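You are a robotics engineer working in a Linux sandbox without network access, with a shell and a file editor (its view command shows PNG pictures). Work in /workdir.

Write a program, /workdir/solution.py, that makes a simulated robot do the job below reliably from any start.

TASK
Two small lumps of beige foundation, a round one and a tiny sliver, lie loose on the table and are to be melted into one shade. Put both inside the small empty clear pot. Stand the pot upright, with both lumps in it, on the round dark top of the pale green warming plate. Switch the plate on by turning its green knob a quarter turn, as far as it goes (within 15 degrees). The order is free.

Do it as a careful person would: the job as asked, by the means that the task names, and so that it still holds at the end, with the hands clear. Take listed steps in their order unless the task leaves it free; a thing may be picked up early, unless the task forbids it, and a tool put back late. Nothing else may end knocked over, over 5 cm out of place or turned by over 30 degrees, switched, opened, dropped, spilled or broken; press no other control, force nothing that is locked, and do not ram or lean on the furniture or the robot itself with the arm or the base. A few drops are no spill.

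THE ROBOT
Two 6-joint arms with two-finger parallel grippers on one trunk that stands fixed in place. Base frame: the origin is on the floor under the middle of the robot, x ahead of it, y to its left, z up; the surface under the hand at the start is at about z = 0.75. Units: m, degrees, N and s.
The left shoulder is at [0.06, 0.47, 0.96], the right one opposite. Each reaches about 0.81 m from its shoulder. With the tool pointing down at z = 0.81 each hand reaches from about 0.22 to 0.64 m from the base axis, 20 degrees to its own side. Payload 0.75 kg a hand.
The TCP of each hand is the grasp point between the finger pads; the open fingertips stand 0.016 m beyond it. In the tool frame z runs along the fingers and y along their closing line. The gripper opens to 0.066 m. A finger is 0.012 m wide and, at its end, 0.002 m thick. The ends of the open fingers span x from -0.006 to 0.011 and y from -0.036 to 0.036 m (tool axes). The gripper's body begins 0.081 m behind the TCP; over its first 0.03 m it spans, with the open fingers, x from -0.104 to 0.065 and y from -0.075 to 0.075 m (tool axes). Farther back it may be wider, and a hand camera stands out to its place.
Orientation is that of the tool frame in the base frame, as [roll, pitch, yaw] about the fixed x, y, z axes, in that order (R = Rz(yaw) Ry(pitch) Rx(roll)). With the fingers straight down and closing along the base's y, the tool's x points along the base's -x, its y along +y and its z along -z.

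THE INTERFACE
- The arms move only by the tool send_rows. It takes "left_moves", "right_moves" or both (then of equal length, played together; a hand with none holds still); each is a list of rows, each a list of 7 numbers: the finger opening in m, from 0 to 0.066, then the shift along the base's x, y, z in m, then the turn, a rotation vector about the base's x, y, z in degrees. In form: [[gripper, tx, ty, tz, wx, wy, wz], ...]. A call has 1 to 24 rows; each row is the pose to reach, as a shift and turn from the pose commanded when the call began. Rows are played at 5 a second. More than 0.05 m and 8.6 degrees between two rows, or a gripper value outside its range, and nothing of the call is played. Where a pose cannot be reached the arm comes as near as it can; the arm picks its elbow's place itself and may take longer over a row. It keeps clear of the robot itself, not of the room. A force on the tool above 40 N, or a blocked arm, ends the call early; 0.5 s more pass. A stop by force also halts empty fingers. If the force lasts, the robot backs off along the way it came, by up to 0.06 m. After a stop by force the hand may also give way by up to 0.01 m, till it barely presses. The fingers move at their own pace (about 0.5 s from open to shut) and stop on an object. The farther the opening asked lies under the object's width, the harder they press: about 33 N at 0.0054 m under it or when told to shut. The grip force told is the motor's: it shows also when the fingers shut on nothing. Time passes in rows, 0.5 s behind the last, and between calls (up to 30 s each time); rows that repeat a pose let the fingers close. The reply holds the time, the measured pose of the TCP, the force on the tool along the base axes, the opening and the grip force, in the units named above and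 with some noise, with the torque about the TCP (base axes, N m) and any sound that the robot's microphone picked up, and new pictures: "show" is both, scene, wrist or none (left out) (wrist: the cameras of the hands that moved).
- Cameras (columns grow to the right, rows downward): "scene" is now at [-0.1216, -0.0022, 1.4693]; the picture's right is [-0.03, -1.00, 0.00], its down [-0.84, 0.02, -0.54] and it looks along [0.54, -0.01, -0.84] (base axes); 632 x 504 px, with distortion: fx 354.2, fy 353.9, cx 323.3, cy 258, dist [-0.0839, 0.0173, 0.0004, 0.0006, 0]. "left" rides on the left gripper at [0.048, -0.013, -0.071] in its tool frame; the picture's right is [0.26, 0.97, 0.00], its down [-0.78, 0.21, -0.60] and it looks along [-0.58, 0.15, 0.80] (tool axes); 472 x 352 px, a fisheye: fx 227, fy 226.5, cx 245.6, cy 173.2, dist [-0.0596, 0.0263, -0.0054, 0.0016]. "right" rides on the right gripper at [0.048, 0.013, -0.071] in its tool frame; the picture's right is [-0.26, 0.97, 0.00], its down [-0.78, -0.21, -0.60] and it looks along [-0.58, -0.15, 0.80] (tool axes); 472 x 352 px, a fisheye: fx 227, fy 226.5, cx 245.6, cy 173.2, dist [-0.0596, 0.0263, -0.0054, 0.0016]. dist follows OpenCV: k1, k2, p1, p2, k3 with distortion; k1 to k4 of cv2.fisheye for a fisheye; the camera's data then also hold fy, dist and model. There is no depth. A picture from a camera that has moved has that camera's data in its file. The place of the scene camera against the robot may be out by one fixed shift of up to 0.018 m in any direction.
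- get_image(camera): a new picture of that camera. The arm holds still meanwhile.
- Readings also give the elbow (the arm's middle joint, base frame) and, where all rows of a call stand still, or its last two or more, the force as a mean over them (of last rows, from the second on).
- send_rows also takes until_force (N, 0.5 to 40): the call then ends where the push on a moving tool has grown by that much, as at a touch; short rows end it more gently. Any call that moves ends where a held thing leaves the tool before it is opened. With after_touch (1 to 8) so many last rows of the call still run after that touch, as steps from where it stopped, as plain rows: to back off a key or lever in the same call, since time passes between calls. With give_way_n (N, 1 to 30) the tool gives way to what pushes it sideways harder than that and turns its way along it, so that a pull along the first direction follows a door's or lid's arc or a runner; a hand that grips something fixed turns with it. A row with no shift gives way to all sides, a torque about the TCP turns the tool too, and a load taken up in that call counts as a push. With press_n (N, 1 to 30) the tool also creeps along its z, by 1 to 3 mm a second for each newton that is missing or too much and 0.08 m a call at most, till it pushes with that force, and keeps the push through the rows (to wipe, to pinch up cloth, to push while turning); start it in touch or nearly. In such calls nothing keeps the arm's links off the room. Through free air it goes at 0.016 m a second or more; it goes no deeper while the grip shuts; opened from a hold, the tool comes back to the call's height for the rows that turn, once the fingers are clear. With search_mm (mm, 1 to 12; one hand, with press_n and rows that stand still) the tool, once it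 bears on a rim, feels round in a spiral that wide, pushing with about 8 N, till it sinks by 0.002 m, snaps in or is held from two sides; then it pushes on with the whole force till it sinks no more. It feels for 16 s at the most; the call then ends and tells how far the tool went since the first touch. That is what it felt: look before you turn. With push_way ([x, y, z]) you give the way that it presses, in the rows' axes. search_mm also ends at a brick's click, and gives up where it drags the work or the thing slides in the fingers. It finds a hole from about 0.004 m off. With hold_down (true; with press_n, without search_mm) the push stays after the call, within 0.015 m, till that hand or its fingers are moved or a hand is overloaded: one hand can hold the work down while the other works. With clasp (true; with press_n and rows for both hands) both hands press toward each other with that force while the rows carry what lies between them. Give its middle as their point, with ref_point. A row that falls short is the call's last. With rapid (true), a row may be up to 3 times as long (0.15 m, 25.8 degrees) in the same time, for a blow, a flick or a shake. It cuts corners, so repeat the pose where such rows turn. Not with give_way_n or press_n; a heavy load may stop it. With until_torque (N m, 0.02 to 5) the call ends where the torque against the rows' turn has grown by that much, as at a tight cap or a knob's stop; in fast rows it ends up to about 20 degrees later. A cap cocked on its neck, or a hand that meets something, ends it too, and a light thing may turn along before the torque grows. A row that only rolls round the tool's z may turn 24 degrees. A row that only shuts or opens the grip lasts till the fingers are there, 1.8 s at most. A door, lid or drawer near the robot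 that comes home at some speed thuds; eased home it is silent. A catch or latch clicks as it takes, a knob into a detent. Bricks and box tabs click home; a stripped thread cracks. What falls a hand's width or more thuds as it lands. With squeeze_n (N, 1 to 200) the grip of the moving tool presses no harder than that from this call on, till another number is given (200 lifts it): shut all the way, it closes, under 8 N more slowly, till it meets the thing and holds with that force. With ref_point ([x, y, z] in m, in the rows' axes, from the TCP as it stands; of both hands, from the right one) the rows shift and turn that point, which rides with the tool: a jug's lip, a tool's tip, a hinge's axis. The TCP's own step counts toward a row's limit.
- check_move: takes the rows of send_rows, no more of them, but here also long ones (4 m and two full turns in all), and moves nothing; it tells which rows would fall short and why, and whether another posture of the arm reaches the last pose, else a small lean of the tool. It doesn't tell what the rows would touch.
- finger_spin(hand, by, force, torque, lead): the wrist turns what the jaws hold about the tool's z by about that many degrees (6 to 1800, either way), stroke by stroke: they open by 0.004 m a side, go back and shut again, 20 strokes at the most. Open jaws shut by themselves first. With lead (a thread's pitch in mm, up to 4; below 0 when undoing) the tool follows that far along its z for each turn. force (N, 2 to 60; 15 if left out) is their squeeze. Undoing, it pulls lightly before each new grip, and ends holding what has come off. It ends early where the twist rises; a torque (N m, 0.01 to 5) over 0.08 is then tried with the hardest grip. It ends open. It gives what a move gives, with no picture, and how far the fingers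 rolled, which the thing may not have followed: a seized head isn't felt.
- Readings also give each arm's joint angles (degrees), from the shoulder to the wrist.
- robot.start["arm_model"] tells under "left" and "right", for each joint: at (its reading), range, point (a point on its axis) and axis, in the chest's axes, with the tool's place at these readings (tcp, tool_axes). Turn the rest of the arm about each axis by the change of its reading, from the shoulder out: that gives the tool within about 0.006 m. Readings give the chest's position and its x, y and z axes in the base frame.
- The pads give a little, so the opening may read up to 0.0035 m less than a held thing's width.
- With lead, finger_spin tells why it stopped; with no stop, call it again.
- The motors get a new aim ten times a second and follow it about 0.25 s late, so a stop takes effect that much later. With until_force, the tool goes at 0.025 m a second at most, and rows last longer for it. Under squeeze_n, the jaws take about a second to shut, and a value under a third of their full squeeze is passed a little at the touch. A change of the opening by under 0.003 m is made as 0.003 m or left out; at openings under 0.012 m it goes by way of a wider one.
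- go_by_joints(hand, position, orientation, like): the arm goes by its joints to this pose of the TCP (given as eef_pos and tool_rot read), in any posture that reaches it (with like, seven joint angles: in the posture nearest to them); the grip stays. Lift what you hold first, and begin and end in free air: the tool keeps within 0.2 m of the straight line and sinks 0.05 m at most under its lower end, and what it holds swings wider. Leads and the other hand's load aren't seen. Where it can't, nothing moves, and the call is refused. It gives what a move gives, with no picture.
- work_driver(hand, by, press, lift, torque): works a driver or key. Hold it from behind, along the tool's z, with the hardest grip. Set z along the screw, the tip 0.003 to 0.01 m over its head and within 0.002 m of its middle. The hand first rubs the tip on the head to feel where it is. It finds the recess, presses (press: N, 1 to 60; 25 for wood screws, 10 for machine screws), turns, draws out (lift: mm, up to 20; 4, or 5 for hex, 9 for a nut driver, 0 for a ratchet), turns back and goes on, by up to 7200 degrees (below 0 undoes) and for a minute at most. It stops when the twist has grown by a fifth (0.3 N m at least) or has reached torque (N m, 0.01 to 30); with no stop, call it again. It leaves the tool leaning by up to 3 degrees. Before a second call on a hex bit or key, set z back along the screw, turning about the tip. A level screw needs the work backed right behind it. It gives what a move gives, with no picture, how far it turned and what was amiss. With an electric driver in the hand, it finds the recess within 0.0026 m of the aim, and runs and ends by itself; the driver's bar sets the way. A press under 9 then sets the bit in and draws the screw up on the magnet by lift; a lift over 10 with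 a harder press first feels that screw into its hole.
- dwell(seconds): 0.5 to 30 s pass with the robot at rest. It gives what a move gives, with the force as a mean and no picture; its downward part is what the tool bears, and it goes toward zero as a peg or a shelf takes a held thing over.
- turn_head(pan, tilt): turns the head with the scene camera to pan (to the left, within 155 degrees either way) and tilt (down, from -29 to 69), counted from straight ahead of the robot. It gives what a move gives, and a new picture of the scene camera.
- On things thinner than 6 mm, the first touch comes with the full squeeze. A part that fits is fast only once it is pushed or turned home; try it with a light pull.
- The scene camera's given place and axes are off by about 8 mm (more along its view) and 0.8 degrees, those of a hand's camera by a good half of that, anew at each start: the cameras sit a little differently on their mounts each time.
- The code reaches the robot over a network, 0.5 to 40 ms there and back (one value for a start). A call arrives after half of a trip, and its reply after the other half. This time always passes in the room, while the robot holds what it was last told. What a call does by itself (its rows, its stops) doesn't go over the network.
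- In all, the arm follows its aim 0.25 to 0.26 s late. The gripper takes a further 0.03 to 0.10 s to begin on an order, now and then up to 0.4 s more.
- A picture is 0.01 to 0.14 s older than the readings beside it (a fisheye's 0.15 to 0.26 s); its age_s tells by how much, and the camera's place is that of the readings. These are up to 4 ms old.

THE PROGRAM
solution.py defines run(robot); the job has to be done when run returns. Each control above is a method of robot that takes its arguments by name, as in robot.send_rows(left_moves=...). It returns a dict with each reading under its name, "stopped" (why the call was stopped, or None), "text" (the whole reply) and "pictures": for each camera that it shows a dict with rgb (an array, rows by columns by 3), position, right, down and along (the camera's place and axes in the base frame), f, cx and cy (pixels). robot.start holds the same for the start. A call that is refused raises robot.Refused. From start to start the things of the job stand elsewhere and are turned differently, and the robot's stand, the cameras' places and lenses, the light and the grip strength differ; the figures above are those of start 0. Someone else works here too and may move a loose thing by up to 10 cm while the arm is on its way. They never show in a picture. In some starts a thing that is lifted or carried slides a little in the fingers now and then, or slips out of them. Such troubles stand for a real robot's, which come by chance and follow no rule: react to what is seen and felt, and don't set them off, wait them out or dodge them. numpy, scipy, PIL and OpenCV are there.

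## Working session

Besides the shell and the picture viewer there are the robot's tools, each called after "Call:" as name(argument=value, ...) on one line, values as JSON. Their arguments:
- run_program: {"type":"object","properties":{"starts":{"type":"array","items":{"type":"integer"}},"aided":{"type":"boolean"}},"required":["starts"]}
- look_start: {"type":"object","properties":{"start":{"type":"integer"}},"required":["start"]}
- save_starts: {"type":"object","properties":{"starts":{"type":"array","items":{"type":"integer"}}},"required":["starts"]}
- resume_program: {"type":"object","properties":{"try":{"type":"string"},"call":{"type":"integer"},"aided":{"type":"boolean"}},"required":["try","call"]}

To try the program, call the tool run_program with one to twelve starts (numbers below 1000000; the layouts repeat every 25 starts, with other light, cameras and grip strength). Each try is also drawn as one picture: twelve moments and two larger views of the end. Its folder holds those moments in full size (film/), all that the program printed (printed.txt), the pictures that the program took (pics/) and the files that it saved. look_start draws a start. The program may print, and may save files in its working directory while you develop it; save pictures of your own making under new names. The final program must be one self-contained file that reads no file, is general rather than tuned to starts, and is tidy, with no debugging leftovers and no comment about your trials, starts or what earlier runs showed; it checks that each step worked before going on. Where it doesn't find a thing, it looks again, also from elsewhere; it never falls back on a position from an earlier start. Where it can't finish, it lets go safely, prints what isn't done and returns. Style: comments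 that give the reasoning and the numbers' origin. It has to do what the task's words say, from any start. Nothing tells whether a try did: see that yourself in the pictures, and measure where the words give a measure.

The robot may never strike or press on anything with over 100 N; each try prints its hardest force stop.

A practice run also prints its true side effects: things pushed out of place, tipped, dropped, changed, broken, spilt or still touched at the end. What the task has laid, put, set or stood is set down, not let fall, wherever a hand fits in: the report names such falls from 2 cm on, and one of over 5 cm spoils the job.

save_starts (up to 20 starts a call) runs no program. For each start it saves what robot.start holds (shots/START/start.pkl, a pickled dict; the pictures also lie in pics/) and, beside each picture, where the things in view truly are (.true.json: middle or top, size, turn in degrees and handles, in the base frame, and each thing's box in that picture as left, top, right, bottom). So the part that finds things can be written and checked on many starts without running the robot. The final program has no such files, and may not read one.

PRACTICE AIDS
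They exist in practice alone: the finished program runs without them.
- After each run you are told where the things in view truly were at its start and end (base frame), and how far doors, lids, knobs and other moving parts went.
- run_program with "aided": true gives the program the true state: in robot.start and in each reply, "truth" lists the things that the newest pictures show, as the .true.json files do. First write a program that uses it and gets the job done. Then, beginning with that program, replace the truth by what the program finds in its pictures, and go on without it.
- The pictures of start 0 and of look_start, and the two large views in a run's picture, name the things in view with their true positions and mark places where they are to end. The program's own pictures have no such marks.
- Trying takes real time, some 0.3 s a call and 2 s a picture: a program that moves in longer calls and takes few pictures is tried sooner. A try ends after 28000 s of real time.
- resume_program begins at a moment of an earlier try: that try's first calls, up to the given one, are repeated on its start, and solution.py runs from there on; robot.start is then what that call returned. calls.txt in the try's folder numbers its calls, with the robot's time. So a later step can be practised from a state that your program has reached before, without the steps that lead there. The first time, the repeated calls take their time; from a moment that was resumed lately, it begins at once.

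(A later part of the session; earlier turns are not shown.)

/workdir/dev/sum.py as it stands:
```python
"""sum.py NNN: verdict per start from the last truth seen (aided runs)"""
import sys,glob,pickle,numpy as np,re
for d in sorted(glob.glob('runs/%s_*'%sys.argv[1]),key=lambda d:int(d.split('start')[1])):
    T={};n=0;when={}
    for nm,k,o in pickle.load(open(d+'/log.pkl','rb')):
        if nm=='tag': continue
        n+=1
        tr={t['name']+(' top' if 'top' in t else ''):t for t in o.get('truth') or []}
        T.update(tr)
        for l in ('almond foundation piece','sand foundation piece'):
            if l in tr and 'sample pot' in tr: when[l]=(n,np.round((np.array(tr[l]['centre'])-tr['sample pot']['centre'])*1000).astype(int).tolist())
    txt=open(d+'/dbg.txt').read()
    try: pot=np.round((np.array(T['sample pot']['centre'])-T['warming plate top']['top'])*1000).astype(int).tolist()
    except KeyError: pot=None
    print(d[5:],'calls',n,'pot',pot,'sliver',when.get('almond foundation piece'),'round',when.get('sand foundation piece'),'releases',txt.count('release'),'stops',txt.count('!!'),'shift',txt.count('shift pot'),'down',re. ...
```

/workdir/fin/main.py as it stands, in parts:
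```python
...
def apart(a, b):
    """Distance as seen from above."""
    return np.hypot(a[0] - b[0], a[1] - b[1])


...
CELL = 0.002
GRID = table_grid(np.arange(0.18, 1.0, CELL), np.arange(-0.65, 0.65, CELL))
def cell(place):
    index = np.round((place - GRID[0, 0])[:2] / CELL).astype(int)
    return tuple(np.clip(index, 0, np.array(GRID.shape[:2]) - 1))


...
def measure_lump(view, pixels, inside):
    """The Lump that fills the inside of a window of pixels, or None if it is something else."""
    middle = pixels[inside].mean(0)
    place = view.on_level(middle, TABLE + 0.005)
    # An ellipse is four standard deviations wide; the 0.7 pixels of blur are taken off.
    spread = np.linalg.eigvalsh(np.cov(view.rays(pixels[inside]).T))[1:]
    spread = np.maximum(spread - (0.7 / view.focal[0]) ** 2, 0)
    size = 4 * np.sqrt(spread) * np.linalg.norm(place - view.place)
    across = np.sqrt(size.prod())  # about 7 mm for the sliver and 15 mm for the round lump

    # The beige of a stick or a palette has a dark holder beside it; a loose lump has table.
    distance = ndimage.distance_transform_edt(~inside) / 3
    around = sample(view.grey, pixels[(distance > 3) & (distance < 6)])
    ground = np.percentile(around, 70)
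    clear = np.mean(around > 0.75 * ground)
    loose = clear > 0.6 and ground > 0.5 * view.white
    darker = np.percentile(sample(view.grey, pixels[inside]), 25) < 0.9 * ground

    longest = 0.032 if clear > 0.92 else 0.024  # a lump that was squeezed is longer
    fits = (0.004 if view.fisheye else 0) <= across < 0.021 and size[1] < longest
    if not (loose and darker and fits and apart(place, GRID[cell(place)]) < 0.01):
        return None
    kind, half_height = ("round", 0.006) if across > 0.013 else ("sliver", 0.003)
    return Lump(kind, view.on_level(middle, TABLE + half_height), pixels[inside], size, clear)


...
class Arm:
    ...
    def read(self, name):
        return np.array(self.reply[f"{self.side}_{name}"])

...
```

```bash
                self.in_pot.discard("sliver")
            return
        arm.fold()
        self.carry(place + 0.04 * UP)
        if self.held == "pot":
            self.set_pot_down(place)
        else:
            self.lower_to(place + 0.006 * UP)
            self.let_go(place + 0.006 * UP, 0.004)


def run(robot):
    job = Job(robot)
    # A ValueError comes from a fit that a picture has left with nothing to work on.
    mishaps = (Setback, robot.Refused, ValueError)
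    for _ in range(12):
        try:
            job.attempt()
            return
        except mishaps as mishap:
            print(f"Setback: {mishap}")
    with contextlib.suppress(*mishaps):
        job.withdraw()
    print("Not done:", "; ".join(job.undone()) or "the last check")
E
cat fin/a.py fin/b.py fin/c.py > fin/main.py; cp fin/main.py /tmp/main_new.py
cat > fin/trace.py <<'E'


# ---- development wrapper (not part of the final program)
import pickle, traceback, functools
np.set_printoptions(precision=2, suppress=True, linewidth=170)
REC = []
def dbg(*a):
    print('[%d]' % (REC[0].n if REC else 0), *a, file=open('dbg.txt', 'a'))
def mm(x): return np.round(np.array(x, float) * 1000, 1)
class Rec:
    def __init__(s, robot):
        s.r = robot; s.log = [('start', {}, robot.start)]; s.Refused = robot.Refused; s.start = robot.start; s.n = 0; s.T = {}; s.note(robot.start)
    def note(s, o):
        for t in o.get('truth') or []:
            s.T[t['name'] + (' top' if 'top' in t else '')] = t
    def true(s, n):
        t = [t for k, t in s.T.items() if n in k]
        return np.array(t[0].get('centre', t[0].get('top'))) if t else np.full(3, np.nan)
    def __getattr__(s, n):
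        f = getattr(s.r, n)
        def g(**k):
            o = f(**k); s.log.append((n, k, o)); s.n += 1; s.note(o)
            if n == 'send_rows' and (o['stopped'] or 'out of reach' in o['text']): dbg('!!', o['stopped'] or 'out of reach')
            return o
        return g
def after(cls, name, show):
    f = getattr(cls, name)
    def g(s, *a, **k):
        r = f(s, *a, **k)
        dbg(*show(s, r, *a, **k))
        return r
    setattr(cls, name, g)
def before(cls, name, show):
    f = getattr(cls, name)
    def g(s, *a, **k):
        dbg(*show(s, *a, **k))
        return f(s, *a, **k)
    setattr(cls, name, g)
TN = dict(sliver='almond foundation p', round='sand foundation p', pot='sample pot')
after(Job, 'survey', lambda s, r: ('survey', [(k, mm(v[:2]).round().tolist()) for k, v in s.sightings], mm(s.disc), mm(s.knob)))
after(Job, 'spot', lambda s, r, v, n, *a: ('spot', n, None if r is None else mm(r), 'true', mm(s.robot.true(TN[n])), '%.0f' % s.sliver_heading if n == 'sliver' else ''))
after(Job, 'calibrate', lambda s, r: ('calib', mm(s.arm.camera_shift), s.arm.offsets / DEG, mm(s.arm.lift), mm(s.scene_shift)))
after(Job, 'measure_plate', lambda s, r, *a: ('turned %.0f' % r, s.robot.T.get('warming plate knob', {}).get('now'), mm(s.disc), mm(s.robot.true('plate top'))))
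before(Job, 'work_knob', lambda s, *a: ('work_knob', a))
before(Job, 'pick', lambda s, *a: ('pick', a))
after(Job, 'pick', lambda s, r, *a: ('picked', a[0], mm(s.arm.opening())))
after(Job, 'beige_on_fingers', lambda s, r, *a: ('in fingers', s.held, r, 'gap', mm(s.arm.opening()), 'true z', mm(s.robot.true(TN[s.held])[2])))
before(Job, 'clings', lambda s, *a: ('release',))
before(Job, 'shift_pot', lambda s, *a: ('shift pot',))
before(Job, 'set_pot_down', lambda s, p: ('set down', 'at', mm(p)))
after(Arm, 'touch_down', lambda s, r: ('touch', mm(r)))
after(Job, 'look_into_pot', lambda s, r: ('in pot', s.in_pot, mm(s.content), 'true', *[mm(s.robot.true(TN[n]) - s.robot.true('sample pot') + 0.008 * UP) for n in LUMPS]))
_attempt = Job.attempt
def _attempt2(s):
    try: _attempt(s)
    except Exception as e:
        dbg('SETBACK', repr(e), '' if isinstance(e, Setback) else traceback.format_exc()); raise
Job.attempt = _attempt2
_run = run
def run(robot):
    rb = Rec(robot); REC[:] = [rb]
    try: _run(rb)
    finally: pickle.dump(rb.log, open('log.pkl', 'wb'))
E
cat > dev/reg.py <<'E'
"""old versus new vision on logged pictures"""
import sys,pickle,glob,types,numpy as np
old=types.ModuleType('old'); exec(''.join(open('src/%s.py'%n).read() for n in('p1','p2','p3')),old.__dict__)
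new=types.ModuleType('new'); exec(open('fin/main.py').read(),new.__dict__)
n=0
for d in sorted(glob.glob('runs/042_*')):
    pics=[(c,p,o) for nm,k,o in pickle.load(open(d+'/log.pkl','rb')) if nm not in('tag','start') for c,p in (o.get('pictures') or {}).items()]
    for c,p,o in pics[::4]:
        a,b=old.View(p),new.View(p); n+=1
        la,lb=old.find_lumps(a),new.find_lumps(b)
        if len(la)!=len(lb) or any(np.abs(x['place']-y.place).max()>1e-6 or x['kind']!=y.kind for x,y in zip(la,lb)): print(d,c,'lumps',[x['place'].round(2) for x in la],[y.place.round(2) for y in lb])
        T={t['name']:t for t in o['truth']}
        if c=='scene':
            assert (old.open_table(a)==new.bare_table(b)).all()
            assert np.allclose(old.find_plate(a),new.find_plate(b))
            assert np.allclose([s for s,_ in old.find_rims(a,old.GRID)],[s for s,_ in new.find_rims(b,new.GRID)])
        else:
            if 'sample pot' in T and T['sample pot']['centre'][2]<.76 and new.apart(T['sample pot']['centre'],a.place)<.1:
                g=new.at_height(T['sample pot']['centre'],.75)
                e=np.abs(old.fit_pot(a,g)-new.fit_pot(b,g)).max()
                if e>2e-4: print('pot',e)
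                ar,pa=old.beige_at(a,g+[0,0,.008],.02); pb=new.beige_at(b,g+[0,0,.008],.02)
                assert ar==new.area(pb) and (ar==0 or np.abs(pa-pb).max()<1e-5)
            if 'warming plate knob' in T and new.apart(T['warming plate knob']['centre'],a.place)<.15:
                g=new.at_height(T['warming plate knob']['centre'],.772)
                x,y=old.fit_cylinder(a,g,.0103,.014,.02),new.fit_cylinder(b,g,.0103,.014,.02)
                if np.abs(x[0]-y[0]).max()>3e-4: print('knob',x,y)
print(n,'pictures')
E
python dev/reg.py; awk 'length>100{print FILENAME": "FNR": "length}' fin/main.py; python -m pyflakes fin/main.py 2>&1 | head; wc fin/main.py
```

```text
runs/042_start48 scene lumps [array([ 0.82, -0.2 ,  0.76]), array([ 0.83, -0.26,  0.75]), array([ 0.84, -0.29,  0.75]), array([ 0.78, -0.46,  0.76]), array([0.36, 0.06, 0.76]), array([0.34, 0.15, 0.75])] [array([0.94, 0.1 , 0.76]), array([0.89, 0.1 , 0.76]), array([ 0.82, -0.2 ,  0.76]), array([ 0.83, -0.26,  0.75]), array([ 0.84, -0.29,  0.75]), array([ 0.78, -0.46,  0.76]), array([0.36, 0.06, 0.76]), array([0.34, 0.15, 0.75])]
runs/042_start52 scene lumps [array([ 0.76, -0.29,  0.75]), array([ 0.73, -0.54,  0.75]), array([ 0.31, -0.02,  0.76]), array([0.29, 0.06, 0.75])] [array([0.94, 0.02, 0.76]), array([ 0.76, -0.29,  0.75]), array([ 0.73, -0.54,  0.75]), array([ 0.31, -0.02,  0.76]), array([0.29, 0.06, 0.75])]
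runs/042_start53 scene lumps [array([ 0.83, -0.37,  0.75]), array([ 0.82, -0.28,  0.75]), array([ 0.78, -0.53,  0.76]), array([0.35, 0.  , 0.76]), array([0.35, 0.52, 0.75]), array([0.33, 0.08, 0.75])] [array([1.  , 0.04, 0.76]), array([0.93, 0.03, 0.76]), array([0.88, 0.03, 0.76]), array([ 0.83, -0.37,  0.75]), array([ 0.82, -0.28,  0.75]), array([ 0.78, -0.53,  0.76]), array([0.35, 0.  , 0.76]), array([0.35, 0.52, 0.75]), array([0.33, 0.08, 0.75])]
runs/042_start53 left lumps [array([0.81, 0.05, 0.75])] [array([0.81, 0.05, 0.75]), array([ 0.86, -0.03,  0.76])]
runs/042_start53 left lumps [array([0.81, 0.06, 0.76])] [array([0.81, 0.06, 0.76]), array([ 0.88, -0.06,  0.76])]
runs/042_start53 left lumps [array([0.81, 0.06, 0.76])] [array([0.81, 0.06, 0.76]), array([ 0.88, -0.06,  0.76])]
pot 0.006652301510566949
runs/042_start59 scene lumps [array([0.83, 0.03, 0.76]), array([ 0.76, -0.27,  0.76]), array([ 0.77, -0.36,  0.75]), array([ 0.72, -0.52,  0.75]), array([0.46, 0.2 , 0.75]), array([0.46, 0.18, 0.75]), array([0.46, 0.16, 0.75]), array([0.46, 0.14, 0.75]), array([0.31, 0.  , 0.76]), array([0.29, 0.09, 0.75])] [array([0.95, 0.04, 0.76]), array([0.89, 0.04, 0.76]), array([0.83, 0.03, 0.76]), array([ 0.76, -0.27,  0.76]), array([ 0.77, -0.36,  0.75]), array([ 0.72, -0.52,  0.75]), array([0.46, 0.2 , 0.75]), array([0.46, 0.18, 0.75]), array([0.46, 0.16, 0.75]), array([0.46, 0.14, 0.75]), array([0.31, 0.  , 0.76]), array([0.29, 0.09, 0.75])]
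runs/042_start60 scene lumps [array([ 0.83, -0.01,  0.76]), array([ 0.75, -0.32,  0.75]), array([ 0.71, -0.57,  0.76]), array([0.48, 0.07, 0.75]), array([ 0.3 , -0.04,  0.76]), array([0.28, 0.04, 0.75])] [array([ 0.94, -0.01,  0.76]), array([ 0.88, -0.01,  0.76]), array([ 0.87, -0.3 ,  0.75]), array([ 0.83, -0.01,  0.76]), array([ 0.75, -0.32,  0.75]), array([ 0.71, -0.57,  0.76]), array([0.48, 0.07, 0.75]), array([ 0.3 , -0.04,  0.76]), array([0.28, 0.04, 0.75])]
runs/042_start63 left lumps [array([0.38, 0.24, 0.76])] [array([0.38, 0.24, 0.76]), array([0.87, 0.06, 0.76])]
runs/042_start64 scene lumps [array([ 0.84, -0.41,  0.75]), array([ 0.85, -0.45,  0.75]), array([ 0.84, -0.3 ,  0.75]), array([ 0.82, -0.21,  0.75]), array([ 0.78, -0.46,  0.76]), array([0.36, 0.06, 0.76]), array([0.34, 0.15, 0.75])] [array([0.95, 0.1 , 0.76]), array([0.89, 0.1 , 0.76]), array([ 0.84, -0.41,  0.75]), array([ 0.85, -0.45,  0.75]), array([ 0.84, -0.3 ,  0.75]), array([ 0.82, -0.21,  0.75]), array([ 0.78, -0.46,  0.76]), array([0.36, 0.06, 0.76]), array([0.34, 0.15, 0.75])]
runs/042_start64 left lumps [array([0.76, 0.23, 0.76])] [array([0.76, 0.23, 0.76]), array([0.97, 0.01, 0.76])]
runs/042_start65 scene lumps [array([0.84, 0.06, 0.76]), array([ 0.85, -0.  ,  0.75]), array([ 0.82, -0.2 ,  0.76]), array([ 0.83, -0.22,  0.75]), array([ 0.73, -0.5 ,  0.76]), array([ 0.6 , -0.15,  0.75]), array([0.54, 0.14, 0.75]), array([0.36, 0.58, 0.75]), array([0.3 , 0.03, 0.76]), array([0.28, 0.11, 0.75]), array([0.23, 0.54, 0.75])] [array([0.95, 0.07, 0.76]), array([0.96, 0.36, 0.75]), array([0.95, 0.34, 0.75]), array([0.95, 0.3 , 0.75]), array([ 0.86, -0.36,  0.76]), array([0.84, 0.06, 0.76]), array([ 0.85, -0.  ,  0.75]), array([ 0.82, -0.2 ,  0.76]), array([ 0.83, -0.22,  0.75]), array([ 0.73, -0.5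 ,  0.76]), array([ 0.6 , -0.15,  0.75]), array([0.54, 0.14, 0.75]), array([0.36, 0.58, 0.75]), array([0.3 , 0.03, 0.76]), array([0.28, 0.11, 0.75]), array([0.23, 0.54, 0.75])]
runs/042_start66 scene lumps [array([0.85, 0.07, 0.76]), array([ 0.82, -0.56,  0.75]), array([0.79, 0.06, 0.76]), array([ 0.74, -0.43,  0.76]), array([ 0.75, -0.47,  0.75]), array([ 0.73, -0.24,  0.75]), array([ 0.7 , -0.48,  0.75]), array([0.34, 0.59, 0.75]), array([0.34, 0.56, 0.75]), array([0.28, 0.02, 0.76]), array([0.26, 0.1 , 0.75]), array([0.21, 0.53, 0.75])] [array([0.9 , 0.07, 0.76]), array([0.85, 0.07, 0.76]), array([ 0.82, -0.56,  0.75]), array([0.79, 0.06, 0.76]), array([ 0.74, -0.43,  0.76]), array([ 0.75, -0.47,  0.75]), array([ 0.73, -0.24,  0.75]), array([ 0.7 , -0.48,  0.75]), array([0.34, 0.59, 0.75]), array([0.34, 0.56, 0.75]), array([0.28, 0.02, 0.76]), array([0.26, 0.1 , 0.75]), array([0.21, 0.53, 0.75])]
runs/042_start67 scene lumps [array([ 0.85, -0.52,  0.75]), array([ 0.84, -0.37,  0.75]), array([ 0.82, -0.27,  0.76]), array([ 0.78, -0.53,  0.76]), array([0.52, 0.2 , 0.75]), array([0.51, 0.17, 0.75]), array([0.36, 0.  , 0.76]), array([0.34, 0.08, 0.75])] [array([0.95, 0.04, 0.76]), array([0.89, 0.03, 0.76]), array([ 0.85, -0.52,  0.75]), array([ 0.84, -0.37,  0.75]), array([ 0.82, -0.27,  0.76]), array([ 0.78, -0.53,  0.76]), array([0.52, 0.2 , 0.75]), array([0.51, 0.17, 0.75]), array([0.36, 0.  , 0.76]), array([0.34, 0.08, 0.75])]
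runs/042_start68 scene lumps [array([0.84, 0.08, 0.76]), array([0.78, 0.07, 0.76]), array([ 0.73, -0.41,  0.76]), array([ 0.73, -0.27,  0.75]), array([ 0.73, -0.31,  0.75]), array([ 0.72, -0.22,  0.75]), array([ 0.68, -0.47,  0.75]), array([0.43, 0.23, 0.75]), array([0.28, 0.04, 0.76]), array([0.26, 0.12, 0.75])] [array([0.89, 0.08, 0.75]), array([0.84, 0.08, 0.76]), array([0.78, 0.07, 0.76]), array([ 0.73, -0.41,  0.76]), array([ 0.73, -0.27,  0.75]), array([ 0.73, -0.31,  0.75]), array([ 0.72, -0.22,  0.75]), array([ 0.68, -0.47,  0.75]), array([0.43, 0.23, 0.75]), array([0.33, 0.61, 0.75]), array([0.28, 0.04, 0.76]), array([0.26, 0.12, 0.75])]
pot 3.06954649525656
runs/042_start69 scene lumps [array([0.84, 0.17, 0.76]), array([0.79, 0.16, 0.76]), array([ 0.73, -0.18,  0.75]), array([ 0.72, -0.13,  0.75]), array([0.28, 0.12, 0.76]), array([0.26, 0.2 , 0.75])] [array([0.9 , 0.18, 0.76]), array([0.84, 0.17, 0.76]), array([0.79, 0.16, 0.76]), array([ 0.73, -0.18,  0.75]), array([ 0.72, -0.13,  0.75]), array([0.28, 0.12, 0.76]), array([0.26, 0.2 , 0.75])]
170 pictures
fin/main.py: 370: 101
fin/main.py: 789: 101
fin/main.py: 1177: 101
fin/main.py: 1276: 101
fin/main.py: 1289: 104
python3.13: No module named pyflakes
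 1433  9000 70087 fin/main.py
```

```bash
cd /workdir; sed -i "s/print('pot',e)/print('pot',d,e,o['clock'],old.fit_pot(a,g),new.fit_pot(b,g),g,a.place,a.project(g))/; s/: print(d,c,'lumps'.*/: pass/" dev/reg.py; python dev/reg.py; for n in 370 789 1177 1276 1289; do sed -n ${n}p fin/main.py; done
```

```text
    """(disc, knob) of a dark disc of the plate's size with green at the knob's distance, or None."""
        self.room = CELL * ndimage.distance_transform_edt(ndimage.binary_closing(bare, iterations=2))
        """Whether the pot can be taken from there with the hand in line with the arm at this dip."""
        depth, dab = (0.003, 0.007) if self.held == "sliver" and not self.in_pot else (-0.001, 0.001)
        """Open at a point. A lump that clings is pinched off the pad and dabbed down, till it stays."""Traceback (most recent call last):
  File "/workdir/dev/reg.py", line 21, in <module>
    if e>2e-4: print('pot',d,e,o['clock'],old.fit_pot(a,g),new.fit_pot(b,g),g,a.place,a.project(g))
                               ~^^^^^^^^^
KeyError: 'clock'
```

```bash
cd /workdir; sed -i "s/o\['clock'\],//" dev/reg.py; python dev/reg.py; ls fin
```

```text
pot runs/042_start53 0.006652301510566949 [0.25228196 0.08461218 0.75      ] [0.25893426 0.07873277 0.75      ] [0.263 0.076 0.75 ] [0.3124 0.0336 0.9182] [223.55668638 -54.41851963]
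pot runs/042_start68 3.06954649525656 [-0.24512362 -2.85450246  0.75      ] [0.35237952 0.21504404 0.75      ] [0.331 0.134 0.75 ] [0.3356 0.1489 0.8998] [274.22004131 -45.23196214]
170 pictures
a.py
b.py
c.py
main.py
trace.py
```

```bash
cd /workdir; rm fin/a.py fin/b.py fin/c.py; python - <<'E'
p=open('fin/main.py').read()
def rep(a,b):
    global p
    assert p.count(a)==1,a
    p=p.replace(a,b)
rep('''"""(disc, knob) of a dark disc of the plate's size with green at the knob's distance, or None."""''','''"""(disc, knob) for a dark disc of the right size with green at the knob's distance, or None."""''')
rep('''        self.room = CELL * ndimage.distance_transform_edt(ndimage.binary_closing(bare, iterations=2))''','''        free = ndimage.binary_closing(bare, iterations=2)
        self.room = CELL * ndimage.distance_transform_edt(free)''')
rep('''"""Whether the pot can be taken from there with the hand in line with the arm at this dip."""''','''"""Whether the hand, in line with the arm and at this dip, can take the pot from there."""''')
rep('''        depth, dab = (0.003, 0.007) if self.held == "sliver" and not self.in_pot else (-0.001, 0.001)''','''        deep = self.held == "sliver" and not self.in_pot
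        depth, dab = (0.003, 0.007) if deep else (-0.001, 0.001)''')
rep('''"""Open at a point. A lump that clings is pinched off the pad and dabbed down, till it stays."""''','''"""Open at a point. A lump that clings is pinched again and dabbed down until it stays."""''')
rep('''    if not (loose and darker and fits and apart(place, GRID[cell(place)]) < 0.01):''','''    reachable = 0.17 < place[0] < 0.85 and abs(place[1]) < 0.6
    if not (loose and darker and fits and reachable):''')
open('fin/main.py','w').write(p)
E
awk 'length>100{print FILENAME": "FNR": "length}' fin/main.py; echo 'cat fin/main.py fin/trace.py > solution.py' > build.sh; sh build.sh; python -c "import solution"; sed -i "s/,'down',re.findall(r'set down (\\\\S+)',txt)//" dev/sum.py; tail -1 dev/sum.py | cut -c1-400
```

```text
    print(d[5:],'calls',n,'pot',pot,'sliver',when.get('almond foundation piece'),'round',when.get('sand foundation piece'),'releases',txt.count('release'),'stops',txt.count('!!'),'shift',txt.count('shift pot'),re.findall(r'(\[\d+\]) SETBACK (.*)',txt))
```

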